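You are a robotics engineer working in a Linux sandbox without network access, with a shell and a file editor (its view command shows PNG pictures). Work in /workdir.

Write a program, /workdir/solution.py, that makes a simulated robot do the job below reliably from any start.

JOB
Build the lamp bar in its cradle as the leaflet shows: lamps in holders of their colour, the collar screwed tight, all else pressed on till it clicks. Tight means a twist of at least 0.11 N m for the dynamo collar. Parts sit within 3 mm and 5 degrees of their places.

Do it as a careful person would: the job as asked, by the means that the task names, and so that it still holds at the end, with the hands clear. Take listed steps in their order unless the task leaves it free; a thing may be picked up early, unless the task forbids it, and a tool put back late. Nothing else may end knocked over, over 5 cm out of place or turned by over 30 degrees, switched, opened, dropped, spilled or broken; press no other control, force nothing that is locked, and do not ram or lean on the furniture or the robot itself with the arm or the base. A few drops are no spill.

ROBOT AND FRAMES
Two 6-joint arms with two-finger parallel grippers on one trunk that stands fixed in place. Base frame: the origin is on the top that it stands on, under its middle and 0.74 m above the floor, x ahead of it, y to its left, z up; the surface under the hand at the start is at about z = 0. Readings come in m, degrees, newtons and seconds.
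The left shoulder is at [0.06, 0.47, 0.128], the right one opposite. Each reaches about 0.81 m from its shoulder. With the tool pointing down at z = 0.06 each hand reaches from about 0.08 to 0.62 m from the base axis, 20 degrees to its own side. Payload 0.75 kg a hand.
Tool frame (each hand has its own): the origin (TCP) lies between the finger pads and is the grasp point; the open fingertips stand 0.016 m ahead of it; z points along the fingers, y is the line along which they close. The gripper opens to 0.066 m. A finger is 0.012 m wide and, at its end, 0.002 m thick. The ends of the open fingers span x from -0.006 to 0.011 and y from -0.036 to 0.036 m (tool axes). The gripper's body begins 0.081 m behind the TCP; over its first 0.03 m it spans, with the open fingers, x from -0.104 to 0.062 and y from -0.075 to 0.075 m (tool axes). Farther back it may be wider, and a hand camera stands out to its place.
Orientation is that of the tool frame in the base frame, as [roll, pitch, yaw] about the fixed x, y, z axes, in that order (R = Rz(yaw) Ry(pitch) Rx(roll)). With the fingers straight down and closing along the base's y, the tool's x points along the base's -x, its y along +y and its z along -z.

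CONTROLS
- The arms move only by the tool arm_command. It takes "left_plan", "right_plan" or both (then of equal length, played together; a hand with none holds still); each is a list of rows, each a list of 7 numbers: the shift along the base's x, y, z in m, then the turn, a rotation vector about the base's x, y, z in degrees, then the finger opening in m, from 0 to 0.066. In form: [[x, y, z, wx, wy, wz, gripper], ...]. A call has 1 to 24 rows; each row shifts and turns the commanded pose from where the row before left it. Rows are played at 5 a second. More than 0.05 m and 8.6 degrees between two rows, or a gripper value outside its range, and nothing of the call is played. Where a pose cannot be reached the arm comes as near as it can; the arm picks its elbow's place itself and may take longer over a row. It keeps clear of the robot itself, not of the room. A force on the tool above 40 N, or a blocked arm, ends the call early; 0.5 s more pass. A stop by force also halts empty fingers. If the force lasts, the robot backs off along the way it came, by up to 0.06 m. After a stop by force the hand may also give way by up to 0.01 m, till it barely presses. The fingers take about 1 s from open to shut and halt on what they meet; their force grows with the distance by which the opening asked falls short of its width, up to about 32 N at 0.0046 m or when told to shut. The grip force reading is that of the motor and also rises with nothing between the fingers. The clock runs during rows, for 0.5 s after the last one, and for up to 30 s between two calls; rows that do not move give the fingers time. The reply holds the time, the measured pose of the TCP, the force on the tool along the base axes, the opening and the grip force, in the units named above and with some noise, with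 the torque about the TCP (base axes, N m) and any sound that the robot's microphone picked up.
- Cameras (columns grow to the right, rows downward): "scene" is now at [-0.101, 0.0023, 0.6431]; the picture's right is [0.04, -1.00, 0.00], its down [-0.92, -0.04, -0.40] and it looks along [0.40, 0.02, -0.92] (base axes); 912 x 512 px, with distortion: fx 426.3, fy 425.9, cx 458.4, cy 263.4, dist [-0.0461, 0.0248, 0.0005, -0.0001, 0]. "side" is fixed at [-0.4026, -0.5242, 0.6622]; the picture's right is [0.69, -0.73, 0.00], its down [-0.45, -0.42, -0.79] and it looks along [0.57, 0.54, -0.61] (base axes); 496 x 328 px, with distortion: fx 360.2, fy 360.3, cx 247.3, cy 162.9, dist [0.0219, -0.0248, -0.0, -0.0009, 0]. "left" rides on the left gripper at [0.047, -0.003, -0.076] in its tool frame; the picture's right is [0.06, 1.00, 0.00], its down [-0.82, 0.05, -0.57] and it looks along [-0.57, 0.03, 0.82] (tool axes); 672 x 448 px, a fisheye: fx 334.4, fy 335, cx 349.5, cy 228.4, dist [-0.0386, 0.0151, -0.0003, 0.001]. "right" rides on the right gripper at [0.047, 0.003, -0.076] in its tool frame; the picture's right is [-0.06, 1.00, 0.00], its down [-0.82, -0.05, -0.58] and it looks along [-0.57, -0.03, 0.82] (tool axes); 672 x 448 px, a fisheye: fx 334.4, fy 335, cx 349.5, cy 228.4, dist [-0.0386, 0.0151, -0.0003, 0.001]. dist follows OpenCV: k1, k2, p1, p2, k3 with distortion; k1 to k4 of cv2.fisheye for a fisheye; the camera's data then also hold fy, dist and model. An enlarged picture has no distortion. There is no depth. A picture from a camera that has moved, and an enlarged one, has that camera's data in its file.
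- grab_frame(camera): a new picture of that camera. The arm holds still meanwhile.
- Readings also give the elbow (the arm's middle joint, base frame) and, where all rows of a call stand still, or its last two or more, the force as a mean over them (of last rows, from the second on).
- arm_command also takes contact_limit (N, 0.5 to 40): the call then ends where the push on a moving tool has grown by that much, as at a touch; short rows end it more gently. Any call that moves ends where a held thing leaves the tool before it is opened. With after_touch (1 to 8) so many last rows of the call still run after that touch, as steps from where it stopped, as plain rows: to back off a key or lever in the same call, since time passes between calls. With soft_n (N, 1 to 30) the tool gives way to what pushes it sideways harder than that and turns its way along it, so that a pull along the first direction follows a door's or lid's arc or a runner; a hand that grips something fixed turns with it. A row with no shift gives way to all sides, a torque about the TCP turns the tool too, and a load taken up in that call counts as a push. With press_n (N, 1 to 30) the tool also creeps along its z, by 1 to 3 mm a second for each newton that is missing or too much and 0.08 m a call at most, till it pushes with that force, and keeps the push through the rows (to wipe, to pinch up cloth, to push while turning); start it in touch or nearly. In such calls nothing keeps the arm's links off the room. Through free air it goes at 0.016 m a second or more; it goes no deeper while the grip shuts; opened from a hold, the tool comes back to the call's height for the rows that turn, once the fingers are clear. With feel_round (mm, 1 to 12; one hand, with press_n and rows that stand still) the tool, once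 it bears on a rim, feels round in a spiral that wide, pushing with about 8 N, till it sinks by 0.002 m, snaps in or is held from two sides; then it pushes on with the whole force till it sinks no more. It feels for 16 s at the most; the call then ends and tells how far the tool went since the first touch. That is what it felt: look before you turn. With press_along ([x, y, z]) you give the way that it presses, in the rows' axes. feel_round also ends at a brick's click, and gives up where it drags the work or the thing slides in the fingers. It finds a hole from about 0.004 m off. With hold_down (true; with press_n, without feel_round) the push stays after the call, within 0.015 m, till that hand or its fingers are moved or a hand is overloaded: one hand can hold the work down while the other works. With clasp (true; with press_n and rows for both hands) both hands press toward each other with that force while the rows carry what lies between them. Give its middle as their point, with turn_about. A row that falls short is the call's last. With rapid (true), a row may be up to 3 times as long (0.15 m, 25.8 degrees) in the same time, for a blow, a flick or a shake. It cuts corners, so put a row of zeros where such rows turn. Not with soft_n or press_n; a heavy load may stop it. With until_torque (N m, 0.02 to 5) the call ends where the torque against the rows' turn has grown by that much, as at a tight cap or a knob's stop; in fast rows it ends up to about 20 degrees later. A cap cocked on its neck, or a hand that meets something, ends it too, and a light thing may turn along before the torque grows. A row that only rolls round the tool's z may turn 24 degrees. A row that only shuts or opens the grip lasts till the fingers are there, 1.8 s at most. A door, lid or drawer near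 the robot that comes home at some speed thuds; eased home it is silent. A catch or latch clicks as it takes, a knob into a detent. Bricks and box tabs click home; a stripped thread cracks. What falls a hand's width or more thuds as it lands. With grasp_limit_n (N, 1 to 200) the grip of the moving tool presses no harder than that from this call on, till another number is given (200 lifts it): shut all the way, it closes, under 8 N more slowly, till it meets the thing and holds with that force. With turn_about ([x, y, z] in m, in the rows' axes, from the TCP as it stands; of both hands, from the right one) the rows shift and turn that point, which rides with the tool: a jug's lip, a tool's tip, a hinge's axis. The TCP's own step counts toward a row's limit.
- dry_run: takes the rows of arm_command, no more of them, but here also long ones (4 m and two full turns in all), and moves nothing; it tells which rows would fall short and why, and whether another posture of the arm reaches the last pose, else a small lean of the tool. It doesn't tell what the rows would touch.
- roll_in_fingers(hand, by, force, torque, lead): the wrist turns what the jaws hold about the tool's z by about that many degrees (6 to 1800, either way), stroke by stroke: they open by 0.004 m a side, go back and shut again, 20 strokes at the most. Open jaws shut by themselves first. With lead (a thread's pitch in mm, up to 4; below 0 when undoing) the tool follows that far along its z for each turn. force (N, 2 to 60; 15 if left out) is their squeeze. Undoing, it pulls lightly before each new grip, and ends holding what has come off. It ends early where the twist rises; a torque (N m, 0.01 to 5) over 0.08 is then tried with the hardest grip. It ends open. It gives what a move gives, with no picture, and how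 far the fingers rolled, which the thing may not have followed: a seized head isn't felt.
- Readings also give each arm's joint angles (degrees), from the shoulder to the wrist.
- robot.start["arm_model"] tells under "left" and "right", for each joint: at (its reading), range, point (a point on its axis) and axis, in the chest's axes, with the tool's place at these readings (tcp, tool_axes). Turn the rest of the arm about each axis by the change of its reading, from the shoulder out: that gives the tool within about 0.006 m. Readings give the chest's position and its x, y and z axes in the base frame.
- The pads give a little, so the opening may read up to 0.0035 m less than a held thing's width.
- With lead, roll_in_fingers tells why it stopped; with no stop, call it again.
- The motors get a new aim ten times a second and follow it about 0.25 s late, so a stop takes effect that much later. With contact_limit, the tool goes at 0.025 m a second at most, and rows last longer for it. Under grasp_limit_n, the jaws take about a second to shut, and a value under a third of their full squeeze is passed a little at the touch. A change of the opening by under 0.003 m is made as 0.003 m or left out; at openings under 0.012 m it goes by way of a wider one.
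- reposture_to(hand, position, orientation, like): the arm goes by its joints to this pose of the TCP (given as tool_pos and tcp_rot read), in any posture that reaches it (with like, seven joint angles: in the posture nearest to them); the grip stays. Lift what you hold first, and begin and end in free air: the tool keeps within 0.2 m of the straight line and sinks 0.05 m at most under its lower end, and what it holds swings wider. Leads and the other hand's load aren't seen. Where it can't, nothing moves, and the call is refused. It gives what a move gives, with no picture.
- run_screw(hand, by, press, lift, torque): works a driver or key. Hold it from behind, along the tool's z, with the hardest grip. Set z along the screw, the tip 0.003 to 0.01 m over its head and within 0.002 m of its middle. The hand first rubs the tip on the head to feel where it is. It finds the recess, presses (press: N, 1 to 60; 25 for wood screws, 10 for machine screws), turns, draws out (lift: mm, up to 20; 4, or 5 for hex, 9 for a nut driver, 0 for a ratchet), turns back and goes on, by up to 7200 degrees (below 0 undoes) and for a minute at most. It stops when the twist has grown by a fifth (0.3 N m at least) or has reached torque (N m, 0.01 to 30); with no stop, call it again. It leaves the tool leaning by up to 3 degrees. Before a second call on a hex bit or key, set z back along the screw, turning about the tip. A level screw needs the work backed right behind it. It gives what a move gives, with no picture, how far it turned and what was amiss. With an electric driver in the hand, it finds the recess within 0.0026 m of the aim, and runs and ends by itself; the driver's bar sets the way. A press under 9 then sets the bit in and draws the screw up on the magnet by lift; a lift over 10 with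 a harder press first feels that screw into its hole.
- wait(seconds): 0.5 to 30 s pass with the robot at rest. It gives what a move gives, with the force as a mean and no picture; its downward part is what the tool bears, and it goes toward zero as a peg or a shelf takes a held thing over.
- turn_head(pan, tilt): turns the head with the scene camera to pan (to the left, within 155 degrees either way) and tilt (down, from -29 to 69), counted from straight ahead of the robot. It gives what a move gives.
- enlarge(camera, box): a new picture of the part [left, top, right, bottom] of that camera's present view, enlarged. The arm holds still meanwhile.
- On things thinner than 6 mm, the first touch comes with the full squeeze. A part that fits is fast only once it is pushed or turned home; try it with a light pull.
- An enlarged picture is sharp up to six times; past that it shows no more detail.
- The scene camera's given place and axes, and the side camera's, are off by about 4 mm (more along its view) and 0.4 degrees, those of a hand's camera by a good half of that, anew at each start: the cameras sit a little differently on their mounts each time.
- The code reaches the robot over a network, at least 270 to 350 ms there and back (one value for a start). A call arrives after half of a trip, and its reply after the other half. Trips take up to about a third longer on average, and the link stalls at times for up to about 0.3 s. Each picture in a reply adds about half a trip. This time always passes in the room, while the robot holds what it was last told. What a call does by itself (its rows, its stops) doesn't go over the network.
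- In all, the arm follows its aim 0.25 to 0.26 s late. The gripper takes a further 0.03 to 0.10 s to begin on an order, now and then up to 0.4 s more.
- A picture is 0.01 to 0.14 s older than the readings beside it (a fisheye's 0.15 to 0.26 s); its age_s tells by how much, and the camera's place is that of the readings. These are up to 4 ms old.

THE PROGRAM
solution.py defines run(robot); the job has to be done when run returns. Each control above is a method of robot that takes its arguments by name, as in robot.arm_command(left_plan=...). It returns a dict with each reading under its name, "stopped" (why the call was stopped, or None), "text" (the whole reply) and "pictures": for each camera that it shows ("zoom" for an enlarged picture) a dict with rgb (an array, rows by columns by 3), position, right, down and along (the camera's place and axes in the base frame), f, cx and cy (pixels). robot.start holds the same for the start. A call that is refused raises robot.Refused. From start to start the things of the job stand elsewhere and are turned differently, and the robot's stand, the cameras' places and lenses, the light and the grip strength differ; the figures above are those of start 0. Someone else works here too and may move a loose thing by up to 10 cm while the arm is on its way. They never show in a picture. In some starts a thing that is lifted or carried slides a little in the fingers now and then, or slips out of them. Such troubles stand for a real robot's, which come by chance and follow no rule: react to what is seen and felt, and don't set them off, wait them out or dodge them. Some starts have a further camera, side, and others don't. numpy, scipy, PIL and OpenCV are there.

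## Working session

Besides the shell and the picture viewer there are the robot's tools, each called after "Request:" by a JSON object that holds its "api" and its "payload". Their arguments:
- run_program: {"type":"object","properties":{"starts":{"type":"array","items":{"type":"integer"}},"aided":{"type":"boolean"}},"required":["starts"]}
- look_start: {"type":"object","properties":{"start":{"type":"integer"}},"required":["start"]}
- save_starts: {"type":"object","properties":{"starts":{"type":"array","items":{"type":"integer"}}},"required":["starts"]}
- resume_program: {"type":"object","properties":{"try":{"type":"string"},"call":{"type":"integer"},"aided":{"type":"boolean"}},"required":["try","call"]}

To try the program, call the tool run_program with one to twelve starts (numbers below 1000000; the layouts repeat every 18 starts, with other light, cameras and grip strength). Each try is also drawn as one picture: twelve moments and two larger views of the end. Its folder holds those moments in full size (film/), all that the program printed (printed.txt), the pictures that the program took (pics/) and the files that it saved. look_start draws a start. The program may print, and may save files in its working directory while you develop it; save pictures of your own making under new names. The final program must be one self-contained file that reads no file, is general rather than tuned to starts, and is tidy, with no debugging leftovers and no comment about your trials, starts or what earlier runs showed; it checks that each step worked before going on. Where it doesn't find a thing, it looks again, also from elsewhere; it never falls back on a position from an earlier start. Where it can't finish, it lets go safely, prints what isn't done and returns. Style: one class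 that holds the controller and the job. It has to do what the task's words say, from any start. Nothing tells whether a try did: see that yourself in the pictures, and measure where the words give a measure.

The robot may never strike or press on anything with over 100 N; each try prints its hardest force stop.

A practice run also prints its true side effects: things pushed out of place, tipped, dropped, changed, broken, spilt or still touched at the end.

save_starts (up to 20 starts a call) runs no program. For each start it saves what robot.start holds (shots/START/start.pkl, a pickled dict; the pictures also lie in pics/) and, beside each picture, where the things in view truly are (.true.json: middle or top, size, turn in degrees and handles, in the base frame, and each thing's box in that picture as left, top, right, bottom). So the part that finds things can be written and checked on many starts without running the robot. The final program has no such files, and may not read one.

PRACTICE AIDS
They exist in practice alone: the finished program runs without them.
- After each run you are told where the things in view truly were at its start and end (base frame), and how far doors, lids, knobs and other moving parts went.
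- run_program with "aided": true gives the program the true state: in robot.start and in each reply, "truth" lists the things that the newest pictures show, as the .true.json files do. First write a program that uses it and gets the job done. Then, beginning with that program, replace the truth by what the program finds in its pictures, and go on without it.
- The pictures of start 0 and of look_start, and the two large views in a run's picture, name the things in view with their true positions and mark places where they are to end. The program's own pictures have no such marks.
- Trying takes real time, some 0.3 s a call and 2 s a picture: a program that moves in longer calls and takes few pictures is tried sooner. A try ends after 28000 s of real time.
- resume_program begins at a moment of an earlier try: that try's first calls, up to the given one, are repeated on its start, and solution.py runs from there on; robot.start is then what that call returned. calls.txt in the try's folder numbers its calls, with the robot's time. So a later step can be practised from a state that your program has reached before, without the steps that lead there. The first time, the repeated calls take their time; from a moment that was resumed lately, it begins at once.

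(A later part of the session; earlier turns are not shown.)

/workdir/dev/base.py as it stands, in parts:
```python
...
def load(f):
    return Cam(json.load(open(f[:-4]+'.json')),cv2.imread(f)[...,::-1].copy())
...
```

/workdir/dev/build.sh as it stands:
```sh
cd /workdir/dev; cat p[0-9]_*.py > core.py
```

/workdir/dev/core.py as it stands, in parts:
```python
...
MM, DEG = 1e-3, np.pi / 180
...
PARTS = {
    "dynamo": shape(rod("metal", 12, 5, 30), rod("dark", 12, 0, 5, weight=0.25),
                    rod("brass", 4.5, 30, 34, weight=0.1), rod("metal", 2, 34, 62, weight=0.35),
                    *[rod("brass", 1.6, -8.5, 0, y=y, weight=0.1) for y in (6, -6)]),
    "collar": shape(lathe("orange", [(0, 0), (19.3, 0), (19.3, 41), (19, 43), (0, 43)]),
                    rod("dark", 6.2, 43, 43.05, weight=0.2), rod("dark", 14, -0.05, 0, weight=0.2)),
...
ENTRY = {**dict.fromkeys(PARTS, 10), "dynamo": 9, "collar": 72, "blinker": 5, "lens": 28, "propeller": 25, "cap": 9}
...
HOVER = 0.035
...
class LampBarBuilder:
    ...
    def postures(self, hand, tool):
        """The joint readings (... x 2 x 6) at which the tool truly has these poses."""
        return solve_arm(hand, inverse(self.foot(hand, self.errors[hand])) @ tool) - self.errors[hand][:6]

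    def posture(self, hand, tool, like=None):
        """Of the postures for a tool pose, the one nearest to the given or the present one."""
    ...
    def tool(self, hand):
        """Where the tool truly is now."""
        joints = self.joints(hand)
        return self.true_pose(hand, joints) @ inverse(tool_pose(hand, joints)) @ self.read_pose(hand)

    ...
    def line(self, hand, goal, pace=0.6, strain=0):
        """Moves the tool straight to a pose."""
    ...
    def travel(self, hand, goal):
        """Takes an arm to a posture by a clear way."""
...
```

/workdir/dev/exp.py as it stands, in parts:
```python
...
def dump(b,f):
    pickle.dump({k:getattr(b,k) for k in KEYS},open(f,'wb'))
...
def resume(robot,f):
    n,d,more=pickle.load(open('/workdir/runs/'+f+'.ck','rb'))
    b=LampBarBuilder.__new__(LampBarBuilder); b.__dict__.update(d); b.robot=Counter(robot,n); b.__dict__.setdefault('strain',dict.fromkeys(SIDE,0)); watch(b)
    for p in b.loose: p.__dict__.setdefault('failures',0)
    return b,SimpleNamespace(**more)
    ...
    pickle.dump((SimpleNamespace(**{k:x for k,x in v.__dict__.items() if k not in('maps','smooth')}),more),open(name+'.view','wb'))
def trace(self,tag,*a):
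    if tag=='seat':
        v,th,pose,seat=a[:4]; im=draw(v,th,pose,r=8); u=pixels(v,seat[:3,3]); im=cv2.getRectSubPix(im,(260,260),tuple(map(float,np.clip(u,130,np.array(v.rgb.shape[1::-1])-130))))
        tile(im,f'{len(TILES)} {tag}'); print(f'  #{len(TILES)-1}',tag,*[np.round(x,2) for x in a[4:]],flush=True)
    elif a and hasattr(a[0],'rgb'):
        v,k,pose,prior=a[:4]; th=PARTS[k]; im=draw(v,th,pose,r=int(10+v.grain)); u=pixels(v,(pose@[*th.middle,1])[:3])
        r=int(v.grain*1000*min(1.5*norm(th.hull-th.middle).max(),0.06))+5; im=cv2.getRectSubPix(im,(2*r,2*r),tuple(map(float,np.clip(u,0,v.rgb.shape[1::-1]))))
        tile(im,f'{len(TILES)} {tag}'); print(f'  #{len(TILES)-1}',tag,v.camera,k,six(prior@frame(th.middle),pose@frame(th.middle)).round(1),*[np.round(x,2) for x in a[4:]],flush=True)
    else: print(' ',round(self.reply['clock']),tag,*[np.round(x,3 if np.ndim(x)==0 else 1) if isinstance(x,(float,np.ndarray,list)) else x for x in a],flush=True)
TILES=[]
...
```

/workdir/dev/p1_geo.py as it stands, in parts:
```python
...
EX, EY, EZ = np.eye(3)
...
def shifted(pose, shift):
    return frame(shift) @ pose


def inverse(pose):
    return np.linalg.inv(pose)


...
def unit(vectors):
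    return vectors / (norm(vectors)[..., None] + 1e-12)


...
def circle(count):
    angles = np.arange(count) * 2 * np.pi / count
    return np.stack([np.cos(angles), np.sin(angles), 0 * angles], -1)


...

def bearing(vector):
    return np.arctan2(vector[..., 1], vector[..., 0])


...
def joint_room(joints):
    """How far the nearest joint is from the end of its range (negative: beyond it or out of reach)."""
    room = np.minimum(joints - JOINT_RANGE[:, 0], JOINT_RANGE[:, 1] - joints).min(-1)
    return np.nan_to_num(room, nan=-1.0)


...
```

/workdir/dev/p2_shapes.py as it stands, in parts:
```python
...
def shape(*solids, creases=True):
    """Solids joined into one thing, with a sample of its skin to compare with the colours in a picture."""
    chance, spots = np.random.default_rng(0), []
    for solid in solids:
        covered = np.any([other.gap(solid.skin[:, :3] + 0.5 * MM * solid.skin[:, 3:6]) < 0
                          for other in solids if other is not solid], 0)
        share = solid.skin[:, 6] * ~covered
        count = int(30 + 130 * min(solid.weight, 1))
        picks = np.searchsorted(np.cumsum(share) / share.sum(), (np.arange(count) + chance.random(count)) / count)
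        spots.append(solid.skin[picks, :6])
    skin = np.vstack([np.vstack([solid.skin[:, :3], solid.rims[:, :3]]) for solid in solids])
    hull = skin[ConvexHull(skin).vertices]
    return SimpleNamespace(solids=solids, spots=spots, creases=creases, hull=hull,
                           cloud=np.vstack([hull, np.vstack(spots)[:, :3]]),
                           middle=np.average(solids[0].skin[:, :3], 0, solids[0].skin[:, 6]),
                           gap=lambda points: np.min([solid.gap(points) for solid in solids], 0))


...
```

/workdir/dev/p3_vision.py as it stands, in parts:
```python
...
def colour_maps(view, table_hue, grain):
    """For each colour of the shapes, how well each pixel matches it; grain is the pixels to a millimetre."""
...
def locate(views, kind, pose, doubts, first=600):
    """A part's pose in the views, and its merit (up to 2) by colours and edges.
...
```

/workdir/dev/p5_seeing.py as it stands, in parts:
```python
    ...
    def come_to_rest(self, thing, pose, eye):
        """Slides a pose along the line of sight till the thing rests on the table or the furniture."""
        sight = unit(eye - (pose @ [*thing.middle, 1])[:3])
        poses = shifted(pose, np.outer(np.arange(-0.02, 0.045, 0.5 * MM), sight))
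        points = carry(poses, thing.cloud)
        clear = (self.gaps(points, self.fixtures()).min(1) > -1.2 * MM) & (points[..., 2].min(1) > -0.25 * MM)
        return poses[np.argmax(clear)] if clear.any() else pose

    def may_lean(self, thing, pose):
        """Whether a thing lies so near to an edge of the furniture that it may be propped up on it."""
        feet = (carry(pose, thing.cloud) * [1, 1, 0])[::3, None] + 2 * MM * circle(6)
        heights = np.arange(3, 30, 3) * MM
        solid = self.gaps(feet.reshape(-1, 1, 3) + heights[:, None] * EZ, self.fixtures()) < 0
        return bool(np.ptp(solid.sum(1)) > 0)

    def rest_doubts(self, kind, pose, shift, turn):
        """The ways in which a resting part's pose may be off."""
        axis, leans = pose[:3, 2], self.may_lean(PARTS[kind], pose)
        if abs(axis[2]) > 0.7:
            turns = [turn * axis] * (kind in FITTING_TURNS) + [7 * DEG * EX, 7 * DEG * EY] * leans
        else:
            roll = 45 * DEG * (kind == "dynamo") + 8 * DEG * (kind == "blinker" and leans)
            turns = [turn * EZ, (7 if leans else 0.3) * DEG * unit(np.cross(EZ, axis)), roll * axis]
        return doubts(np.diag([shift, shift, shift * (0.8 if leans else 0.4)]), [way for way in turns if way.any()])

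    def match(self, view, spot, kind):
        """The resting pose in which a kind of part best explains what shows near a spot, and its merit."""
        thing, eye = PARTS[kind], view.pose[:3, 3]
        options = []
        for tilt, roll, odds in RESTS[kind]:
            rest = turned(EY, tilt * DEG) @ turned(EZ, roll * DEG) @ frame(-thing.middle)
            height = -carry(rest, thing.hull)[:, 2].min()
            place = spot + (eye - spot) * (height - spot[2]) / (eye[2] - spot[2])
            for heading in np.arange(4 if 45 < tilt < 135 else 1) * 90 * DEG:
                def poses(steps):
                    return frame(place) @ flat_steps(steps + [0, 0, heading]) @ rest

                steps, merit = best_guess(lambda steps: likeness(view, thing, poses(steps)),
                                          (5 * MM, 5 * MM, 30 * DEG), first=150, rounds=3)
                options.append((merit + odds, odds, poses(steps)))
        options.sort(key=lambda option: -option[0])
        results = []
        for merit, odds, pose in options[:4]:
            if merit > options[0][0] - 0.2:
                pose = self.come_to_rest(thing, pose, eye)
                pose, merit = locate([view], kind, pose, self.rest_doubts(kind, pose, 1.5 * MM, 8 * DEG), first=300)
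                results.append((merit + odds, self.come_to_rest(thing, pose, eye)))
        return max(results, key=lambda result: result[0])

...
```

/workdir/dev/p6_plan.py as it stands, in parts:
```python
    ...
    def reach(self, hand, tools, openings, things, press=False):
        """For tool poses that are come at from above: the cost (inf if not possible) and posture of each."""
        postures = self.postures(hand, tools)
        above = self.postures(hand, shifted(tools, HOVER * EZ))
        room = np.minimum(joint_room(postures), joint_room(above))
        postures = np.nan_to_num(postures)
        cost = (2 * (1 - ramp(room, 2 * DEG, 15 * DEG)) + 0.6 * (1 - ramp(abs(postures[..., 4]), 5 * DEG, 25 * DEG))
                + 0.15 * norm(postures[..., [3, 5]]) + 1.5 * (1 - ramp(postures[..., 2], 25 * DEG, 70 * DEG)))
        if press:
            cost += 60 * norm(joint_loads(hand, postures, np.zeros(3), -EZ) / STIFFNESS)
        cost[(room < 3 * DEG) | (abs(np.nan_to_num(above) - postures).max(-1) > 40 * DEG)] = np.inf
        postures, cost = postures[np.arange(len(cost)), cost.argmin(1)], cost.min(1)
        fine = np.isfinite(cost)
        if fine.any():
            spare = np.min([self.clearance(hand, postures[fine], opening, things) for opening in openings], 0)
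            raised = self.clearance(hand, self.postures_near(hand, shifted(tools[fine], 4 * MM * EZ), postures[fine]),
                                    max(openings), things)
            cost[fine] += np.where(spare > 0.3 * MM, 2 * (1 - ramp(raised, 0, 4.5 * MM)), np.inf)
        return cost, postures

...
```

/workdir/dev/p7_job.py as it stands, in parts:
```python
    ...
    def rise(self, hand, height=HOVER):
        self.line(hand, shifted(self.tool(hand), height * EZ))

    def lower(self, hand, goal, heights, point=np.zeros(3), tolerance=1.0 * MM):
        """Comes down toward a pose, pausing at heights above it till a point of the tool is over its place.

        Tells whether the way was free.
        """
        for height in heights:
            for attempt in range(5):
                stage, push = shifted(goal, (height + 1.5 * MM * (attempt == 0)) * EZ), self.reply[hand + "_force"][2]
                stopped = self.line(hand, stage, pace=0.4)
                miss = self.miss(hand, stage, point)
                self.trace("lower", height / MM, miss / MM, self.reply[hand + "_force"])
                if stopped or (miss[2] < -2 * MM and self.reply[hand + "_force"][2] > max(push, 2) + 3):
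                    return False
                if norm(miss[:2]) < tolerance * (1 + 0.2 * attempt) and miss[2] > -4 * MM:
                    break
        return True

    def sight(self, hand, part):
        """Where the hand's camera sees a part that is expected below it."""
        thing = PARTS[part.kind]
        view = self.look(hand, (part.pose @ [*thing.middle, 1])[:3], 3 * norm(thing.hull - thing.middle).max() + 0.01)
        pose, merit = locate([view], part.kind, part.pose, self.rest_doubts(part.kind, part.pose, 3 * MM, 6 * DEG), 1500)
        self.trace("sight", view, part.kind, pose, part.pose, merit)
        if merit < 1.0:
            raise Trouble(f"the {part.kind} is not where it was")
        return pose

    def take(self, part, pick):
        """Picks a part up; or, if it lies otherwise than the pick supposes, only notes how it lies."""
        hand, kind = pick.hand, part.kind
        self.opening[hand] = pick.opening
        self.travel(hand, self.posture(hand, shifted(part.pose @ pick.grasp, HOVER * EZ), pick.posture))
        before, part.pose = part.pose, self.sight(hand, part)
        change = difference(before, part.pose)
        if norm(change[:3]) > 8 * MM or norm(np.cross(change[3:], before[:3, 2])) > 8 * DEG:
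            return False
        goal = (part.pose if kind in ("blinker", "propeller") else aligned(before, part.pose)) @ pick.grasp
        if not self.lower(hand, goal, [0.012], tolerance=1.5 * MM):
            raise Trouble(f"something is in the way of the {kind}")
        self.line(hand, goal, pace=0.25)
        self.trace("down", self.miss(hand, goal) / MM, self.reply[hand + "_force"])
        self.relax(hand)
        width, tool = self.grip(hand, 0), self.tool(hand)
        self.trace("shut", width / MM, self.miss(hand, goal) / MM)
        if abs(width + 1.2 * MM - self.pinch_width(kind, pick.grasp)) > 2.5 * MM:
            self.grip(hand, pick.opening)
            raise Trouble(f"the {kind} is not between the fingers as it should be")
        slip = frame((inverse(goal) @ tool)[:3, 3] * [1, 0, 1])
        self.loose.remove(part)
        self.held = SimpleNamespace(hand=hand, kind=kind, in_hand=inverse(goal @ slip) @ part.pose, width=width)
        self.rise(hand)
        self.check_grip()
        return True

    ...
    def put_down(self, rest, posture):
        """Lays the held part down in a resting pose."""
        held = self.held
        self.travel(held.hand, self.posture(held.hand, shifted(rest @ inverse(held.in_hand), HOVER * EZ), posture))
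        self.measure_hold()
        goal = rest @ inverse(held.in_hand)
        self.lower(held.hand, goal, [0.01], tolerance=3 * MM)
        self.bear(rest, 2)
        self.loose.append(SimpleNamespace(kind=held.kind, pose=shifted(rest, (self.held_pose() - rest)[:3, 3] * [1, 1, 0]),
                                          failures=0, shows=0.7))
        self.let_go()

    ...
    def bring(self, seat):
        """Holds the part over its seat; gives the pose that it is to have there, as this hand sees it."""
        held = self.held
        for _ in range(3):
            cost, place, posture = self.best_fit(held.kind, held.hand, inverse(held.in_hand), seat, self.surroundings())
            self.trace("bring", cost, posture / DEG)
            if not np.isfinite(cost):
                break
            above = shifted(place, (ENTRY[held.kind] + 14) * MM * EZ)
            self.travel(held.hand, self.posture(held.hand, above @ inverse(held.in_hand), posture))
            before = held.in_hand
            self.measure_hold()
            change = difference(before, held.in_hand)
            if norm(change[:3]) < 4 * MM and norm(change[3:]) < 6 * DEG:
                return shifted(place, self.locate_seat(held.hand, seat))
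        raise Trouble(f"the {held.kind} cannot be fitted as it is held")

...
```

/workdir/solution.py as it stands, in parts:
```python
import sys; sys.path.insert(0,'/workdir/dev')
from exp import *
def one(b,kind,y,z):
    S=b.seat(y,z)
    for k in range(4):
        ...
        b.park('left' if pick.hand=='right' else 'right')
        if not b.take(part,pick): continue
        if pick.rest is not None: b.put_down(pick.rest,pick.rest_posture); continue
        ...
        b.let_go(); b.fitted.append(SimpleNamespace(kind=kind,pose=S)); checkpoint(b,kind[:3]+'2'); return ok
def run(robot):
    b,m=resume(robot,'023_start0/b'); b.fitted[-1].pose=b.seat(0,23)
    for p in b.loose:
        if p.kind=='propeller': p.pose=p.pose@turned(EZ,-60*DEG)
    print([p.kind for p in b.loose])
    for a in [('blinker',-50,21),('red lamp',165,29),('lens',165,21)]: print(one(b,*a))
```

View /tmp/a.png

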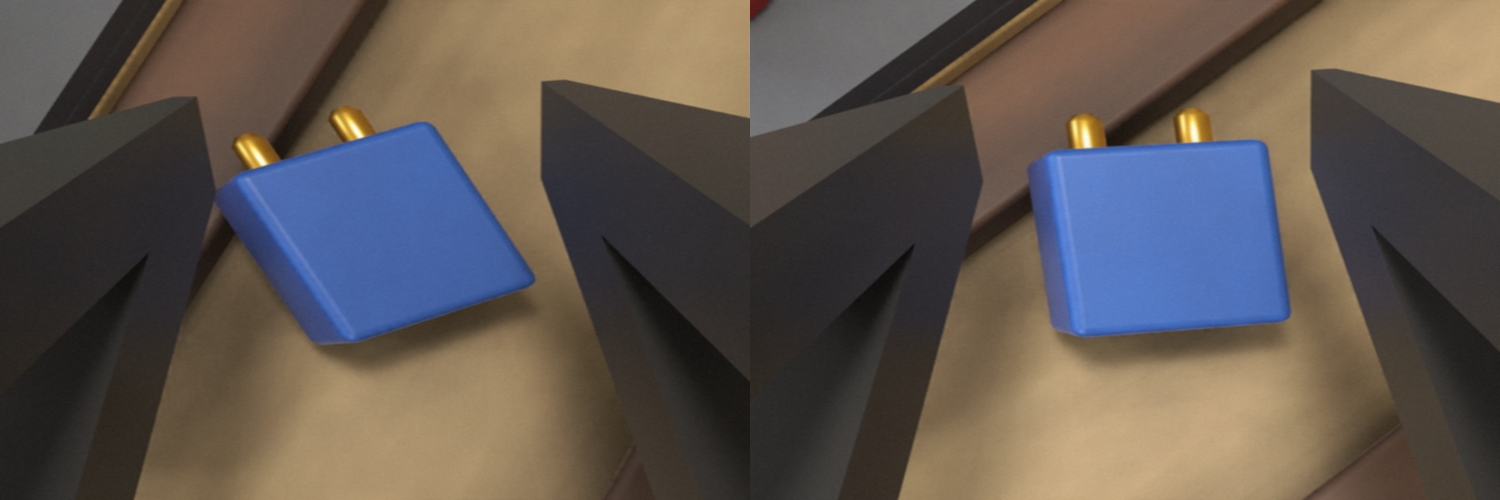

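```bash
cd /workdir/dev; df -h /workdir | tail -1; du -sh ../runs; python - <<'E'
s=open('p5_seeing.py').read()
s=s.replace("[::3, None] + 2 * MM * circle(6)","[::3, None] + 4 * MM * circle(6)")
s=s.replace('''8 * DEG * (kind == "blinker" and leans)''','''18 * DEG * (kind == "blinker" and leans)''')
s=s.replace('''(7 if leans else 0.3) * DEG''','''(9 if leans else 0.3) * DEG''')
s=s.replace('''                pose = self.come_to_rest(thing, pose, eye)
                pose, merit = locate([view], kind, pose, self.rest_doubts(kind, pose, 1.5 * MM, 8 * DEG), first=300)
''','''                pose, merit = self.refit(view, kind, self.come_to_rest(thing, pose, eye), 1.5 * MM, 300)
''')
s=s.replace('''    def match(self''','''    def refit(self, view, kind, pose, shift, tries):
        """A resting part's pose, near a given one, as a view shows it, and its merit."""
        for _ in range(1 + self.may_lean(PARTS[kind], pose)):
            pose, merit = locate([view], kind, pose, self.rest_doubts(kind, pose, shift, 8 * DEG), tries)
        return pose, merit

    def match(self''')
open('p5_seeing.py','w').write(s)
s=open('p7_job.py').read()
s=s.replace('''        pose, merit = locate([view], part.kind, part.pose, self.rest_doubts(part.kind, part.pose, 3 * MM, 6 * DEG), 1500)
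''','''        pose, merit = self.refit(view, part.kind, part.pose, 3 * MM, 1500)
        if merit < 1.5:
            other = self.match(view, (pose @ [*thing.middle, 1])[:3], part.kind)[1]
            other, other_merit = self.refit(view, part.kind, other, 2 * MM, 600)
            if other_merit > merit + 0.05:
                pose, merit = other, other_merit
''')
open('p7_job.py','w').write(s)
s=open('exp.py').read()
s=s.replace('''def trace(self,tag,*a):
''','''def stash(self,tag,v,*a):
    d={k:x for k,x in v.__dict__.items() if k not in('maps','smooth','soft','rgb','free')}; os.makedirs('v',exist_ok=True)
    pickle.dump((d,cv2.imencode('.png',v.rgb)[1],cv2.imencode('.png',np.uint8(v.free))[1],self.table_hue[v.camera],self.furniture,[x for x in a if not hasattr(x,'solids')]),open(f'v/{len(TILES)}_{tag}.pkl','wb'))
def unstash(f):
    d,rgb,free,hue,fur,a=pickle.load(open(f,'rb')); v=SimpleNamespace(**d); v.rgb=cv2.imdecode(rgb,-1); v.free=np.float32(cv2.imdecode(free,-1))
    v.smooth=cv2.GaussianBlur(v.rgb.astype(np.float32),(0,0),0.8); v.maps=colour_maps(v,hue,v.grain); v.soft=cv2.GaussianBlur(v.smooth,(0,0),0.3*v.grain)
    if v.grain>5: v.smooth=cv2.GaussianBlur(v.smooth,(0,0),0.6*v.blur)
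    b=LampBarBuilder.__new__(LampBarBuilder); b.furniture=fur; return b,v,a
def trace(self,tag,*a):
    if a and hasattr(a[0],'rgb'): stash(self,tag,*a)
''')
open('exp.py','w').write(s)
E
sh build.sh
```

```text
/dev/vda        252G  3.4G   78G   5% /
1.9G	../runs
```

Request:
{"api": "resume_program", "payload": {"try": "023_start0", "call": 93}}

```text
start 0: the program crashed; ended at 334 s after 11 calls; force stops 0; side effects: none; picture: runs/026_start0/film.png
truly, at the start (base frame, m): dynamo middle [0.286, -0.333, 0.012], turned -116.0 degrees; dynamo collar middle [0.322, -0.232, 0.021], turned 105.0 degrees; blinker block middle [0.218, -0.125, 0.012], turned 50.0 degrees; red lamp middle [0.377, -0.019, 0.007], turned -158.0 degrees; green lamp middle [0.383, 0.028, 0.007], turned -51.0 degrees; yellow lamp middle [0.305, 0.321, 0.013], turned 18.0 degrees; yellow lamp middle [0.379, 0.221, 0.007], turned 155.0 degrees; green lamp middle [0.319, 0.383, 0.007], turned -101.0 degrees; red lamp middle [0.239, 0.114, 0.007], turned -145.0 degrees; lamp lens middle [0.378, 0.094, 0.012], turned -107.0 degrees; lamp lens middle [0.144, 0.267, 0.012], turned 90.0 degrees; lamp lens middle [0.239, 0.441, 0.012], turned -38.0 degrees; lamp lens middle [0.256, 0.374, 0.012], turned -89.0 degrees; lamp lens middle [0.368, 0.437, 0.012], turned -124.0 degrees; lamp lens middle [0.23, 0.203, 0.012], turned 125.0 degrees; propeller middle [0.047, -0.3, 0.008], turned -71.0 degrees
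truly, at the end (base frame, m): dynamo middle [0.17, 0.036, 0.06], turned -89.0 degrees; dynamo collar middle [0.17, 0.036, 0.045], turned 138.0 degrees; blinker block middle [0.218, -0.131, 0.009], turned -40.0 degrees; red lamp middle [0.377, -0.019, 0.007], turned -158.0 degrees; green lamp middle [0.383, 0.028, 0.007], turned -51.0 degrees; yellow lamp middle [0.305, 0.321, 0.013], turned 18.0 degrees; yellow lamp middle [0.379, 0.221, 0.007], turned 155.0 degrees; green lamp middle [0.319, 0.383, 0.007], turned -101.0 degrees; red lamp middle [0.239, 0.114, 0.007], turned -145.0 degrees; lamp lens middle [0.378, 0.094, 0.012], turned -107.0 degrees; lamp lens middle [0.144, 0.267, 0.012], turned 90.0 degrees; lamp lens middle [0.239, 0.441, 0.012], turned -38.0 degrees; lamp lens middle [0.256, 0.374, 0.012], turned -89.0 degrees; lamp lens middle [0.368, 0.437, 0.012], turned -124.0 degrees; lamp lens middle [0.23, 0.203, 0.012], turned 125.0 degrees; propeller middle [0.047, -0.3, 0.008], turned -71.0 degrees
['propeller', 'lens', 'lens', 'lens', 'lens', 'lens', 'lens', 'blinker', 'cap', 'yellow lamp', 'green lamp', 'green lamp', 'yellow lamp', 'red lamp', 'red lamp']
== blinker [ 223.61 -119.95] right 1.86 lean 52 rest False 0
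  #0 sight right blinker [ -0.4   1.6   0.6 -58.6  88.8  32.9] 1.64
== blinker [ 220.   -120.86] right 1.83 lean 75 rest [ 55.44 -90.21   6.8 ] 1
  #1 sight right blinker [-2.9 -0.8 -0.1  4.5 -0.5 -1.6] 1.67
  328 lower 12.0 [-0.5 -1.4 -1.9] [ 3.9  5.  -0.9]
  329 lower 12.0 [ 0.1 -1.5  0.4] [0.2 1.5 5.1]
  330 down [-0.5  2.3 -0.4] [ 0.7 -2.2  7.7]
  332 shut 12.9 [-0.2  2.  -0.8]
Traceback (most recent call last):
  File "solution.py", line 18, in run
    for a in [('blinker',-50,21),('red lamp',165,29),('lens',165,21)]: print(one(b,*a))
                                                                             ~~~^^^^^^
  File "solution.py", line 8, in one
    if not b.take(part,pick): continue
           ~~~~~~^^^^^^^^^^^
  File "/workdir/dev/core.py", line 1412, in take
    raise Trouble(f"the {kind} is not between the fingers as it should be")
core.Trouble: the blinker is not between the fingers as it should be
```

```bash
cd /workdir/dev; python - <<'E'
s=open('p1_geo.py').read()
s=s.replace('''def bearing(vector):''','''def above(tool, height):
    """Tool poses raised as steeply as can be with neither finger moving toward what lies between them."""
    closing = tool[..., :3, 1]
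    return shifted(tool, height * unit(EZ - closing * closing[..., 2:]))


def bearing(vector):''')
open('p1_geo.py','w').write(s)
s=open('p6_plan.py').read()
s=s.replace("above = self.postures(hand, shifted(tools, HOVER * EZ))","hover = self.postures(hand, above(tools, HOVER))").replace("joint_room(above)","joint_room(hover)").replace("np.nan_to_num(above)","np.nan_to_num(hover)")
s=s.replace("shifted(tools[fine], 4 * MM * EZ)","above(tools[fine], 4 * MM)")
open('p6_plan.py','w').write(s)
s=open('p7_job.py').read()
s=s.replace("self.line(hand, shifted(self.tool(hand), height * EZ))","self.line(hand, above(self.tool(hand), height))")
s=s.replace("shifted(goal, (height + 1.5 * MM * (attempt == 0)) * EZ)","above(goal, height + 1.5 * MM * (attempt == 0))")
s=s.replace("shifted(part.pose @ pick.grasp, HOVER * EZ)","above(part.pose @ pick.grasp, HOVER)")
s=s.replace("shifted(rest @ inverse(held.in_hand), HOVER * EZ)","above(rest @ inverse(held.in_hand), HOVER)")
s=s.replace('''            above = shifted(place, (ENTRY[held.kind] + 14) * MM * EZ)
            self.travel(held.hand, self.posture(held.hand, above @ inverse(held.in_hand), posture))
''','''            hover = above(place @ inverse(held.in_hand), (ENTRY[held.kind] + 14) * MM)
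            self.travel(held.hand, self.posture(held.hand, hover, posture))
''')
open('p7_job.py','w').write(s)
E
sh build.sh
```

```text
(no output)
```

Request:
{"api": "resume_program", "payload": {"try": "023_start0", "call": 93}}

```text
start 0: the program crashed; ended at 395 s after 48 calls; force stops 0; side effects: nl lamp0 is still touched; picture: runs/027_start0/film.png
truly, at the start (base frame, m): dynamo middle [0.286, -0.333, 0.012], turned -116.0 degrees; dynamo collar middle [0.322, -0.232, 0.021], turned 105.0 degrees; blinker block middle [0.218, -0.125, 0.012], turned 50.0 degrees; red lamp middle [0.377, -0.019, 0.007], turned -158.0 degrees; green lamp middle [0.383, 0.028, 0.007], turned -51.0 degrees; yellow lamp middle [0.305, 0.321, 0.013], turned 18.0 degrees; yellow lamp middle [0.379, 0.221, 0.007], turned 155.0 degrees; green lamp middle [0.319, 0.383, 0.007], turned -101.0 degrees; red lamp middle [0.239, 0.114, 0.007], turned -145.0 degrees; lamp lens middle [0.378, 0.094, 0.012], turned -107.0 degrees; lamp lens middle [0.144, 0.267, 0.012], turned 90.0 degrees; lamp lens middle [0.239, 0.441, 0.012], turned -38.0 degrees; lamp lens middle [0.256, 0.374, 0.012], turned -89.0 degrees; lamp lens middle [0.368, 0.437, 0.012], turned -124.0 degrees; lamp lens middle [0.23, 0.203, 0.012], turned 125.0 degrees; propeller middle [0.047, -0.3, 0.008], turned -71.0 degrees
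truly, at the end (base frame, m): dynamo middle [0.17, 0.036, 0.06], turned -89.0 degrees; dynamo collar middle [0.17, 0.036, 0.045], turned 138.0 degrees; blinker block middle [0.17, -0.014, 0.031], turned -90.0 degrees; red lamp middle [0.378, -0.021, 0.007], turned -67.0 degrees; green lamp middle [0.383, 0.028, 0.007], turned -51.0 degrees; yellow lamp middle [0.305, 0.321, 0.013], turned 18.0 degrees; yellow lamp middle [0.379, 0.221, 0.007], turned 155.0 degrees; green lamp middle [0.319, 0.383, 0.007], turned -101.0 degrees; red lamp middle [0.239, 0.114, 0.007], turned -145.0 degrees; lamp lens middle [0.378, 0.094, 0.012], turned -107.0 degrees; lamp lens middle [0.144, 0.267, 0.012], turned 90.0 degrees; lamp lens middle [0.239, 0.441, 0.012], turned -38.0 degrees; lamp lens middle [0.256, 0.374, 0.012], turned -89.0 degrees; lamp lens middle [0.368, 0.437, 0.012], turned -124.0 degrees; lamp lens middle [0.23, 0.203, 0.012], turned 125.0 degrees; propeller middle [0.047, -0.3, 0.008], turned -71.0 degrees
5 -1.4  2.1]
  #2 hold right blinker [-0.3  0.7 -1.2 -0.9  0.5  0. ] 1.5 1.51
  #3 hold scene blinker [-0.3  0.7 -1.2 -0.9  0.5  0. ] 1.5 1.51
  340 lower 10.0 [ 0.   0.5 -0.5] [1.  0.4 1.4]
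  341 bear 2 6.792 [-2.  -0.1 -0.   0.2  0.3  0.1] [ 0.  -0.6  2.3] 17.0 
== blinker [ 343.09 -250.58] right 1.76 lean 60 rest False 0
  #4 sight right blinker [ 0.9 -1.4  1.6 -0.   0.   0.2] 1.8
  354 lower 12.0 [1.  0.4 2.2] [ 0.7 -0.7  2.9]
  355 down [-0.5  0.5  0.4] [1.2 0.  2.6]
  358 shut 17.0 [0.2 0.3 0.9]
  359 bring 0.877 [  56.4   50.6   65.6   51.3  100.3 -129.6]
  #5 hold right blinker [-1.1 -0.3 -0.  -0.  -1.1  0. ] 1.6 1.61
  #6 hold scene blinker [-1.1 -0.3 -0.  -0.  -1.1  0. ] 1.6 1.61
/workdir/dev/core.py:302: RuntimeWarning: invalid value encountered in divide
  picks = np.searchsorted(np.cumsum(share) / share.sum(), (np.arange(count) + chance.random(count)) / count)
  #7 seat [-0.52 -1.4   0.61 -0.02 -0.4   0.47] 0.44
CHECKPOINT bli0 124
  372 lower 8.0 [ 0.  -1.2 -0.8] [-3.8 -5.6  1. ]
  374 lower 8.0 [0.8 0.5 1.7] [ 3.7  7.  -0.3]
  375 bear 2 24.729 [ 0.2  0.4  0.8  0.1 -0.2 -0.1] [-3.8 -3.7  4.8] 16.6 
  376 bear 2 24.753 [ 0.2  0.4  3.1  0.2 -0.1 -0. ] [-4.3 -6.1  5.7] 16.6 
  377 bear 5 24.57 [ 0.2  0.5  3.   0.2 -0.  -0. ] [-4.9 -5.   9.5] 16.6 
  378 bear 9 24.372 [ 0.3  0.6  2.8  0.4 -0.   0.1] [-1.5 -1.1 14.3] 16.6 
  379 bear 14 23.268 [ 0.3  0.5  1.7  0.3 -0.1  0. ] [ 2.3  4.2 18.6] 16.6  snap
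CHECKPOINT bli1 132
CHECKPOINT bli2 135
True
== red lamp [388.11 -19.65] right 1.5 lean 45 rest False 1
  #9 sight right red lamp [ 0.7 -1.7  0.2 -0.   0.   2.3] 1.53
  391 lower 12.0 [-0.2  0.9  0.3] [0.7 0.1 2. ]
  392 down [0.3 1.1 1.7] [1.2 0.1 2.4]
  395 shut 12.6 [0.3 1.2 1.6]
Traceback (most recent call last):
  File "solution.py", line 18, in run
    for a in [('blinker',-50,21),('red lamp',165,29),('lens',165,21)]: print(one(b,*a))
                                                                             ~~~^^^^^^
  File "solution.py", line 8, in one
    if not b.take(part,pick): continue
           ~~~~~~^^^^^^^^^^^
  File "/workdir/dev/core.py", line 1420, in take
    self.loose.remove(part)
    ~~~~~~~~~~~~~~~~~^^^^^^
ValueError: The truth value of an array with more than one element is ambiguous. Use a.any() or a.all()
```

```bash
cd /workdir/dev; python - <<'E'
s=open('p2_shapes.py').read()
s=s.replace("share = solid.skin[:, 6] * ~covered","share = solid.skin[:, 6] * np.where(covered, 1e-6, 1)")
open('p2_shapes.py','w').write(s)
s=open('p7_job.py').read()
s=s.replace("        self.loose.remove(part)\n","        self.loose = [other for other in self.loose if other is not part]\n")
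open('p7_job.py','w').write(s)
s=open('../solution.py').read()
a=s.index('def run')
s=s[:a]+'''def run(robot):
    b,m=resume(robot,'027_start0/bli2')
    for a in [('red lamp',165,29),('lens',165,21),('propeller',0,68),('cap',0,84)]: print(one(b,*a))
'''
open('../solution.py','w').write(s)
E
sh build.sh; head -12 ../runs/027_start0/printed.txt
```

```text
['propeller', 'lens', 'lens', 'lens', 'lens', 'lens', 'lens', 'blinker', 'cap', 'yellow lamp', 'green lamp', 'green lamp', 'yellow lamp', 'red lamp', 'red lamp']
== blinker [ 223.61 -119.95] right 1.86 lean 52 rest False 0
  #0 sight right blinker [ -0.9   1.6  -1.4 -58.2  92.3  34.8] 1.72
== blinker [ 219.65 -120.89] right 2.03 lean 105 rest [ 345.09 -250.48    6.8 ] 1
  #1 sight right blinker [-1.3 -1.6  3.4  1.  -5.   0.1] 1.73
  328 lower 12.0 [-0.5  0.6  0.6] [ 3.3  5.4 -2. ]
  329 down [-0.4 -1.3  1.8] [0.9 0.5 2.1]
  332 shut 17.0 [-0.5 -1.4  2.1]
  #2 hold right blinker [-0.3  0.7 -1.2 -0.9  0.5  0. ] 1.5 1.51
  #3 hold scene blinker [-0.3  0.7 -1.2 -0.9  0.5  0. ] 1.5 1.51
  340 lower 10.0 [ 0.   0.5 -0.5] [1.  0.4 1.4]
  341 bear 2 6.792 [-2.  -0.1 -0.   0.2  0.3  0.1] [ 0.  -0.6  2.3] 17.0 
```

View /workdir/runs/027_start0/t0.png

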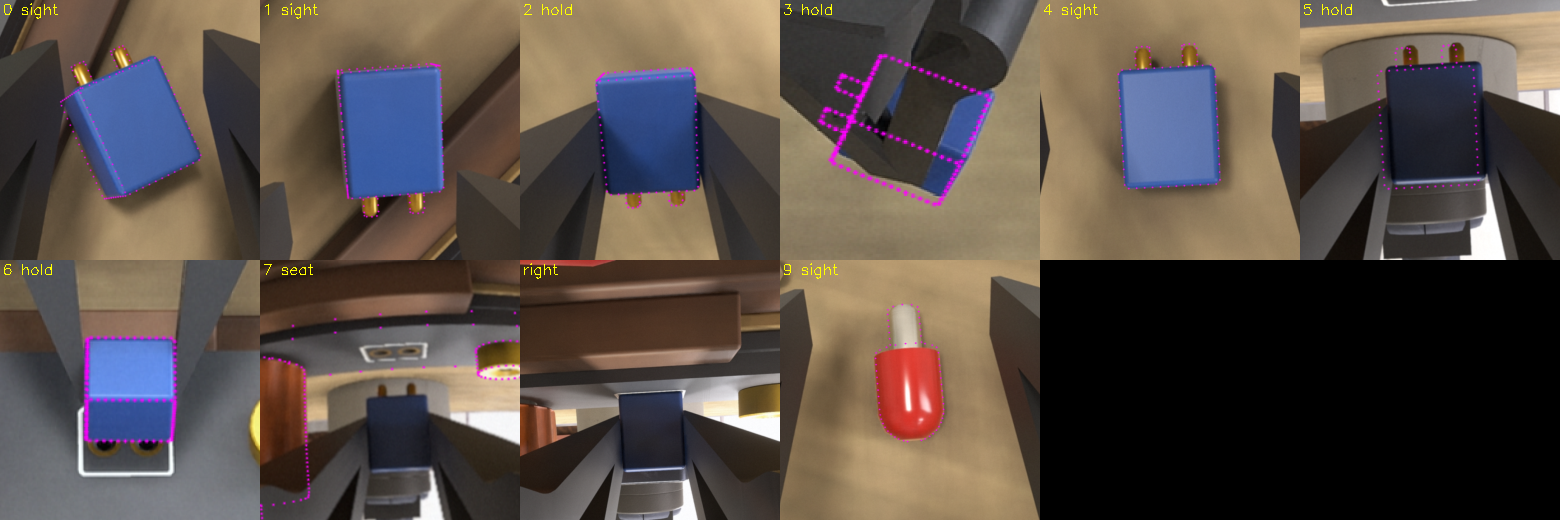

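Request:
{"api": "resume_program", "payload": {"try": "027_start0", "call": 135}}

```text
start 0: the program crashed; ended at 504 s after 74 calls; force stops 0; side effects: none; picture: runs/028_start0/film.png
truly, at the start (base frame, m): dynamo middle [0.286, -0.333, 0.012], turned -116.0 degrees; dynamo collar middle [0.322, -0.232, 0.021], turned 105.0 degrees; blinker block middle [0.218, -0.125, 0.012], turned 50.0 degrees; red lamp middle [0.377, -0.019, 0.007], turned -158.0 degrees; green lamp middle [0.383, 0.028, 0.007], turned -51.0 degrees; yellow lamp middle [0.305, 0.321, 0.013], turned 18.0 degrees; yellow lamp middle [0.379, 0.221, 0.007], turned 155.0 degrees; green lamp middle [0.319, 0.383, 0.007], turned -101.0 degrees; red lamp middle [0.239, 0.114, 0.007], turned -145.0 degrees; lamp lens middle [0.378, 0.094, 0.012], turned -107.0 degrees; lamp lens middle [0.144, 0.267, 0.012], turned 90.0 degrees; lamp lens middle [0.239, 0.441, 0.012], turned -38.0 degrees; lamp lens middle [0.256, 0.374, 0.012], turned -89.0 degrees; lamp lens middle [0.368, 0.437, 0.012], turned -124.0 degrees; lamp lens middle [0.23, 0.203, 0.012], turned 125.0 degrees; propeller middle [0.047, -0.3, 0.008], turned -71.0 degrees
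truly, at the end (base frame, m): dynamo middle [0.17, 0.035, 0.06], turned -89.0 degrees; dynamo collar middle [0.17, 0.036, 0.045], turned 138.0 degrees; blinker block middle [0.17, -0.014, 0.031], turned -90.0 degrees; red lamp middle [0.144, 0.244, 0.007], turned -84.0 degrees; green lamp middle [0.383, 0.028, 0.007], turned -51.0 degrees; yellow lamp middle [0.305, 0.321, 0.013], turned 18.0 degrees; yellow lamp middle [0.379, 0.221, 0.007], turned 155.0 degrees; green lamp middle [0.319, 0.383, 0.007], turned -101.0 degrees; red lamp middle [0.239, 0.114, 0.007], turned -145.0 degrees; lamp lens middle [0.378, 0.094, 0.012], turned -107.0 degrees; lamp lens middle [0.121, 0.267, 0.013], turned -177.0 degrees; lamp lens middle [0.239, 0.441, 0.012], turned -38.0 degrees; lamp lens middle [0.169, 0.201, 0.039], turned 91.0 degrees; lamp lens middle [0.368, 0.437, 0.012], turned -124.0 degrees; lamp lens middle [0.23, 0.203, 0.012], turned 125.0 degrees; propeller middle [0.154, 0.037, 0.078], turned -89.0 degrees
n0 175
  454 lower 31.0 [ 0.4 -1.3  1. ] [ 1.6 -0.3  2. ]
  455 lower 31.0 [ 0.7  0.8 -0.1] [-4.2  1.1  0.3]
  457 bear 2 43.274 [ 0.4  2.7 -4.6  0.4  0.2  0.5] [ 1.  -1.1 -0.9] 23.3 
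  459 bear 2 39.123 [ 0.7  0.2 -0.2  0.1  0.2  0.4] [ 0.6 -0.2  2.6] 23.3 
  460 bear 2 34.226 [ 0.2  0.5 -0.9 -0.1  0.2  0.1] [ 0.5 -1.2  3.4] 23.3 
  461 bear 2 29.972 [ 1.   1.1 -0.3  0.1  0.3  0.5] [1.4 0.  1.6] 23.3 
  462 bear 2 24.131 [ 0.6  1.4 -1.8  0.2  0.3  0.7] [1.3 0.4 2. ] 23.3 
  464 bear 2 22.568 [ 0.8  0.7  1.8 -0.3 -0.1  0.1] [-3.6 17.8 17.4] 23.3 
  465 bear 5 21.972 [ 1.2  1.   1.2 -0.3 -0.   0.4] [-4.3 18.9 18.1] 23.3  snap
CHECKPOINT len1 185
CHECKPOINT len2 188
True
== propeller [  67.54 -296.67] right 1.54 lean 0 rest False 1
  #12 sight right propeller [-0.4 -1.7 -0.8 -0.  -0.   0. ] 1.53
  482 lower 12.0 [-2.7  1.8  0.2] [-2.2  0.5  2.5]
  483 lower 12.0 [-0.2 -0.8  1.1] [ 0.3 -2.8  0.6]
  484 down [-0.2  1.  -0.5] [-2.2  0.7  4.4]
  486 shut 16.3 [-0.5 -0.  -0.7]
  488 bring 0.38 [76.9 34.4 64.3  3.2 80.1 17.6]
  #13 hold right propeller [ 0.1  1.4 -1.5 -1.7  1.   0.1] 1.27 1.3
  #14 hold scene propeller [ 0.1  1.4 -1.5 -1.7  1.   0.1] 1.27 1.3
  #15 seat [-1.24 -1.19  0.43  0.61 -0.01 -0.62] 0.37
CHECKPOINT pro0 201
  495 lower 28.0 [-0.2 -0.5 -0.2] [1.9 8.8 0.6]
  497 bear 2 92.639 [ 0.2 -0.5 -1.5 -0.  -0.3  0.2] [2.  8.5 1.2] 16.3 
  498 bear 2 91.32 [-0.1  0.6  2.7  0.6  0.1 -0.2] [-0.5 -0.5  5. ] 16.3 
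  499 bear 5 82.16 [ 0.5 -0.3 -5.2 -0.3 -0.2  0. ] [0.3 0.7 2.4] 16.3  pop
CHECKPOINT pro1 206
CHECKPOINT pro2 209
True
Traceback (most recent call last):
  File "solution.py", line 15, in run
    for a in [('red lamp',165,29),('lens',165,21),('propeller',0,68),('cap',0,84)]: print(one(b,*a))
                                                                                          ~~~^^^^^^
  File "solution.py", line 6, in one
    t=time.time(); part,pick=b.choose(kind,S); print('==',kind,part.pose[:2,3]*1000,pick.hand,round(pick.cost,2),'lean',round(np.arccos(-pick.grasp[2,2])/DEG),'rest',pick.rest is not None and pick.rest[:3,3]*1000,round(time.time()-t))
                             ~~~~~~~~^^^^^^^^
  File "/workdir/dev/core.py", line 1345, in choose
    raise Trouble(f"no way to take a {kind}")
core.Trouble: no way to take a cap
```

```bash
cd /workdir/runs/028_start0; head -45 printed.txt
```

```text
== red lamp [388.11 -19.65] right 1.5 lean 45 rest False 0
  #0 sight right red lamp [ 0.3 -2.1  0.   0.  -0.   2.4] 1.53
  391 lower 12.0 [0.9 0.4 0.8] [-0.3  0.9  2.6]
  392 down [0.9 0.9 1.6] [-2.9 -1.   4.2]
  394 shut 12.9 [1.1 0.5 1.6]
  396 bring 0.403 [81.5 44.  68.1 -9.9 22.5 17.2]
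  #1 hold right red lamp [-0.1  3.2 -2.4 -3.1  0.8 -0. ] 1.51 1.37
  #2 hold scene red lamp [-0.1  3.2 -2.4 -3.1  0.8 -0. ] 1.51 1.37
  #3 seat [-1.54 -0.15 -0.25  0.05 -0.29  0.31] 0.54
CHECKPOINT red0 146
  405 lower 13.0 [-2.4  0.3  1.8] [ 1.2  9.2 -1.4]
  406 lower 13.0 [-0.4  0.7  1.3] [ 1.8  8.1 -1.9]
  408 bear 2 38.05 [-1.   0.4  1.6  0.2  0.3  0.1] [-0.3 -7.6  2.8] 12.9 
  409 bear 2 38.004 [-0.8  1.6  4.   0.5  0.2  0.1] [-0.7 -6.   4.6] 12.9 
  411 bear 5 37.885 [-0.9  1.8  3.9  0.6 -0.   0. ] [ 0.2 -1.7  9.5] 12.9 
  412 bear 9 37.81 [-0.8  1.8  3.9  0.5  0.1 -0.1] [-0.4  1.5 14.9] 12.9 
  414 bear 14 37.705 [-0.9  1.8  3.9  0.5  0.2  0.1] [-1.1  2.  17.7] 12.9 
  415 bear 19 37.607 [-0.9  1.5  3.9  0.6 -0.2  0. ] [-0.3 10.4 23.2] 12.9 
  417 bear 25 37.527 [-0.9  1.3  3.9  0.6  0.2  0.1] [-0.1  7.4 27. ] 12.9 
  418 bear 31 37.407 [-1.   0.9  3.9  0.5  0.   0. ] [-0.8  7.  30.9] 12.9 
CHECKPOINT red1 157
CHECKPOINT red2 160
False
== lens [262.47 388.71] left 0.91 lean 60 rest False 1
  #5 sight left lens [ 0.1  1.2  4.1 -0.   0.   1.1] 1.41
  436 lower 12.0 [-0.1  1.3  0.4] [ 1.9 -1.1  1.9]
  437 down [0.1 0.2 0.1] [ 1.2 -0.7  2.5]
  440 shut 23.3 [-0.2 -0.3  0.6]
  441 bring 0.383 [ 29.8   2.8 155.7 -87.1 -56.1  25.8]
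  #6 hold left lens [-0.2 -3.8  0.8 -6.3  1.7 -0. ] 1.25 1.22
  #7 hold scene lens [-0.2 -3.8  0.8 -6.3  1.7 -0. ] 1.25 1.22
  446 bring 0.345 [ 40.2  -8.7 162.3 -70.8 -39.3  32.5]
  #8 hold left lens [ 0.2  0.1  0.5  0.5 -0.  -0. ] 1.15 1.14
  #9 hold scene lens [ 0.2  0.1  0.5  0.5 -0.  -0. ] 1.15 1.14
  #10 seat [-2.6  -2.17 -0.21 -0.27 -0.15  0.14] 0.5
CHECKPOINT len0 175
  454 lower 31.0 [ 0.4 -1.3  1. ] [ 1.6 -0.3  2. ]
  455 lower 31.0 [ 0.7  0.8 -0.1] [-4.2  1.1  0.3]
  457 bear 2 43.274 [ 0.4  2.7 -4.6  0.4  0.2  0.5] [ 1.  -1.1 -0.9] 23.3 
  459 bear 2 39.123 [ 0.7  0.2 -0.2  0.1  0.2  0.4] [ 0.6 -0.2  2.6] 23.3 
  460 bear 2 34.226 [ 0.2  0.5 -0.9 -0.1  0.2  0.1] [ 0.5 -1.2  3.4] 23.3 
  461 bear 2 29.972 [ 1.   1.1 -0.3  0.1  0.3  0.5] [1.4 0.  1.6] 23.3 
  462 bear 2 24.131 [ 0.6  1.4 -1.8  0.2  0.3  0.7] [1.3 0.4 2. ] 23.3 
  464 bear 2 22.568 [ 0.8  0.7  1.8 -0.3 -0.1  0.1] [-3.6 17.8 17.4] 23.3 
  465 bear 5 21.972 [ 1.2  1.   1.2 -0.3 -0.   0.4] [-4.3 18.9 18.1] 23.3  snap
```

View /workdir/runs/028_start0/t0.png

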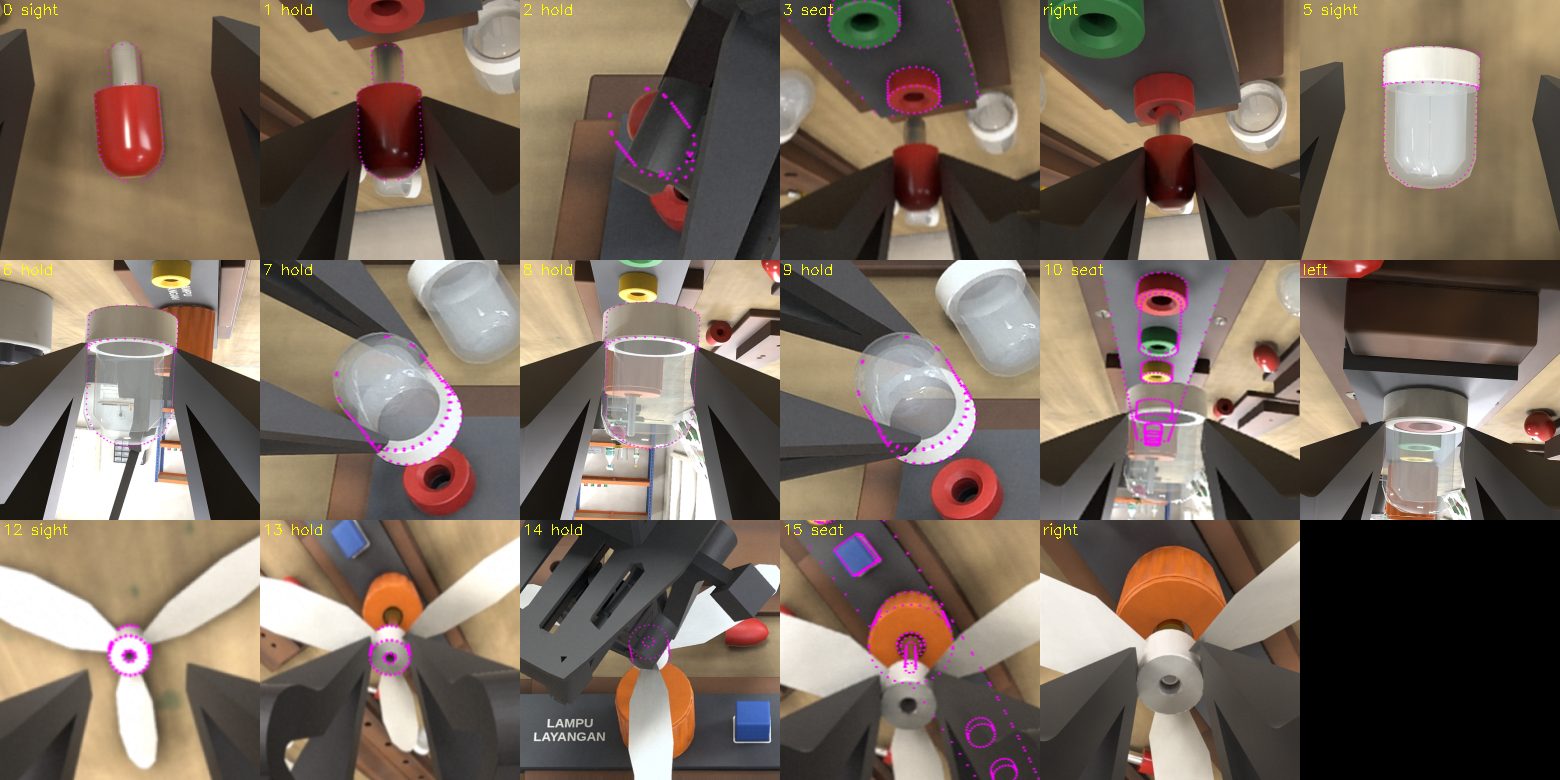

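```bash
cd /workdir; python - <<'E'
import json,glob
f=glob.glob('shots/0/pics/*scene*.true.json')[0]; d=json.load(open(f)); print(d.keys()); print([t for t in d['things'] if t['name'] in('red lamp','propeller','blinker block','dynamo','dynamo collar')][:6]); print([t for t in d['things'] if 'lens' in t['name']][0])
E
```

```text
dict_keys(['time_s', 'things'])
[{'name': 'dynamo', 'centre': [0.286, -0.333, 0.012], 'size': [0.024, 0.024, 0.071], 'yaw': -116.0, 'tilt': 90, 'foot_top_z': [0.0, 0.024], 'box': [642, 197, 683, 219]}, {'name': 'dynamo collar', 'centre': [0.322, -0.232, 0.021], 'size': [0.038, 0.038, 0.043], 'yaw': 105.0, 'tilt': 0, 'foot_top_z': [0.0, 0.043], 'box': [589, 170, 619, 202]}, {'name': 'blinker block', 'centre': [0.218, -0.125, 0.012], 'size': [0.018, 0.014, 0.027], 'yaw': 50.0, 'tilt': 103, 'foot_top_z': [0.0, 0.023], 'box': [536, 231, 554, 247]}, {'name': 'red lamp', 'centre': [0.377, -0.019, 0.007], 'size': [0.014, 0.014, 0.03], 'yaw': -158.0, 'tilt': 90, 'foot_top_z': [0.0, 0.014], 'box': [478, 154, 488, 169]}, {'name': 'red lamp', 'centre': [0.239, 0.114, 0.007], 'size': [0.014, 0.014, 0.03], 'yaw': -145.0, 'tilt': 90, 'foot_top_z': [-0.002, 0.016], 'box': [395, 220, 411, 231]}, {'name': 'propeller', 'centre': [0.047, -0.3, 0.008], 'size': [0.133, 0.119, 0.016], 'yaw': -71.0, 'tilt': 0, 'foot_top_z': [0.0, 0.016], 'box': [609, 299, 687, 385]}]
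{'name': 'lamp lens', 'centre': [0.378, 0.094, 0.012], 'size': [0.024, 0.024, 0.034], 'yaw': -107.0, 'tilt': 90, 'foot_top_z': [0.0, 0.024], 'box': [410, 148, 431, 165]}
```

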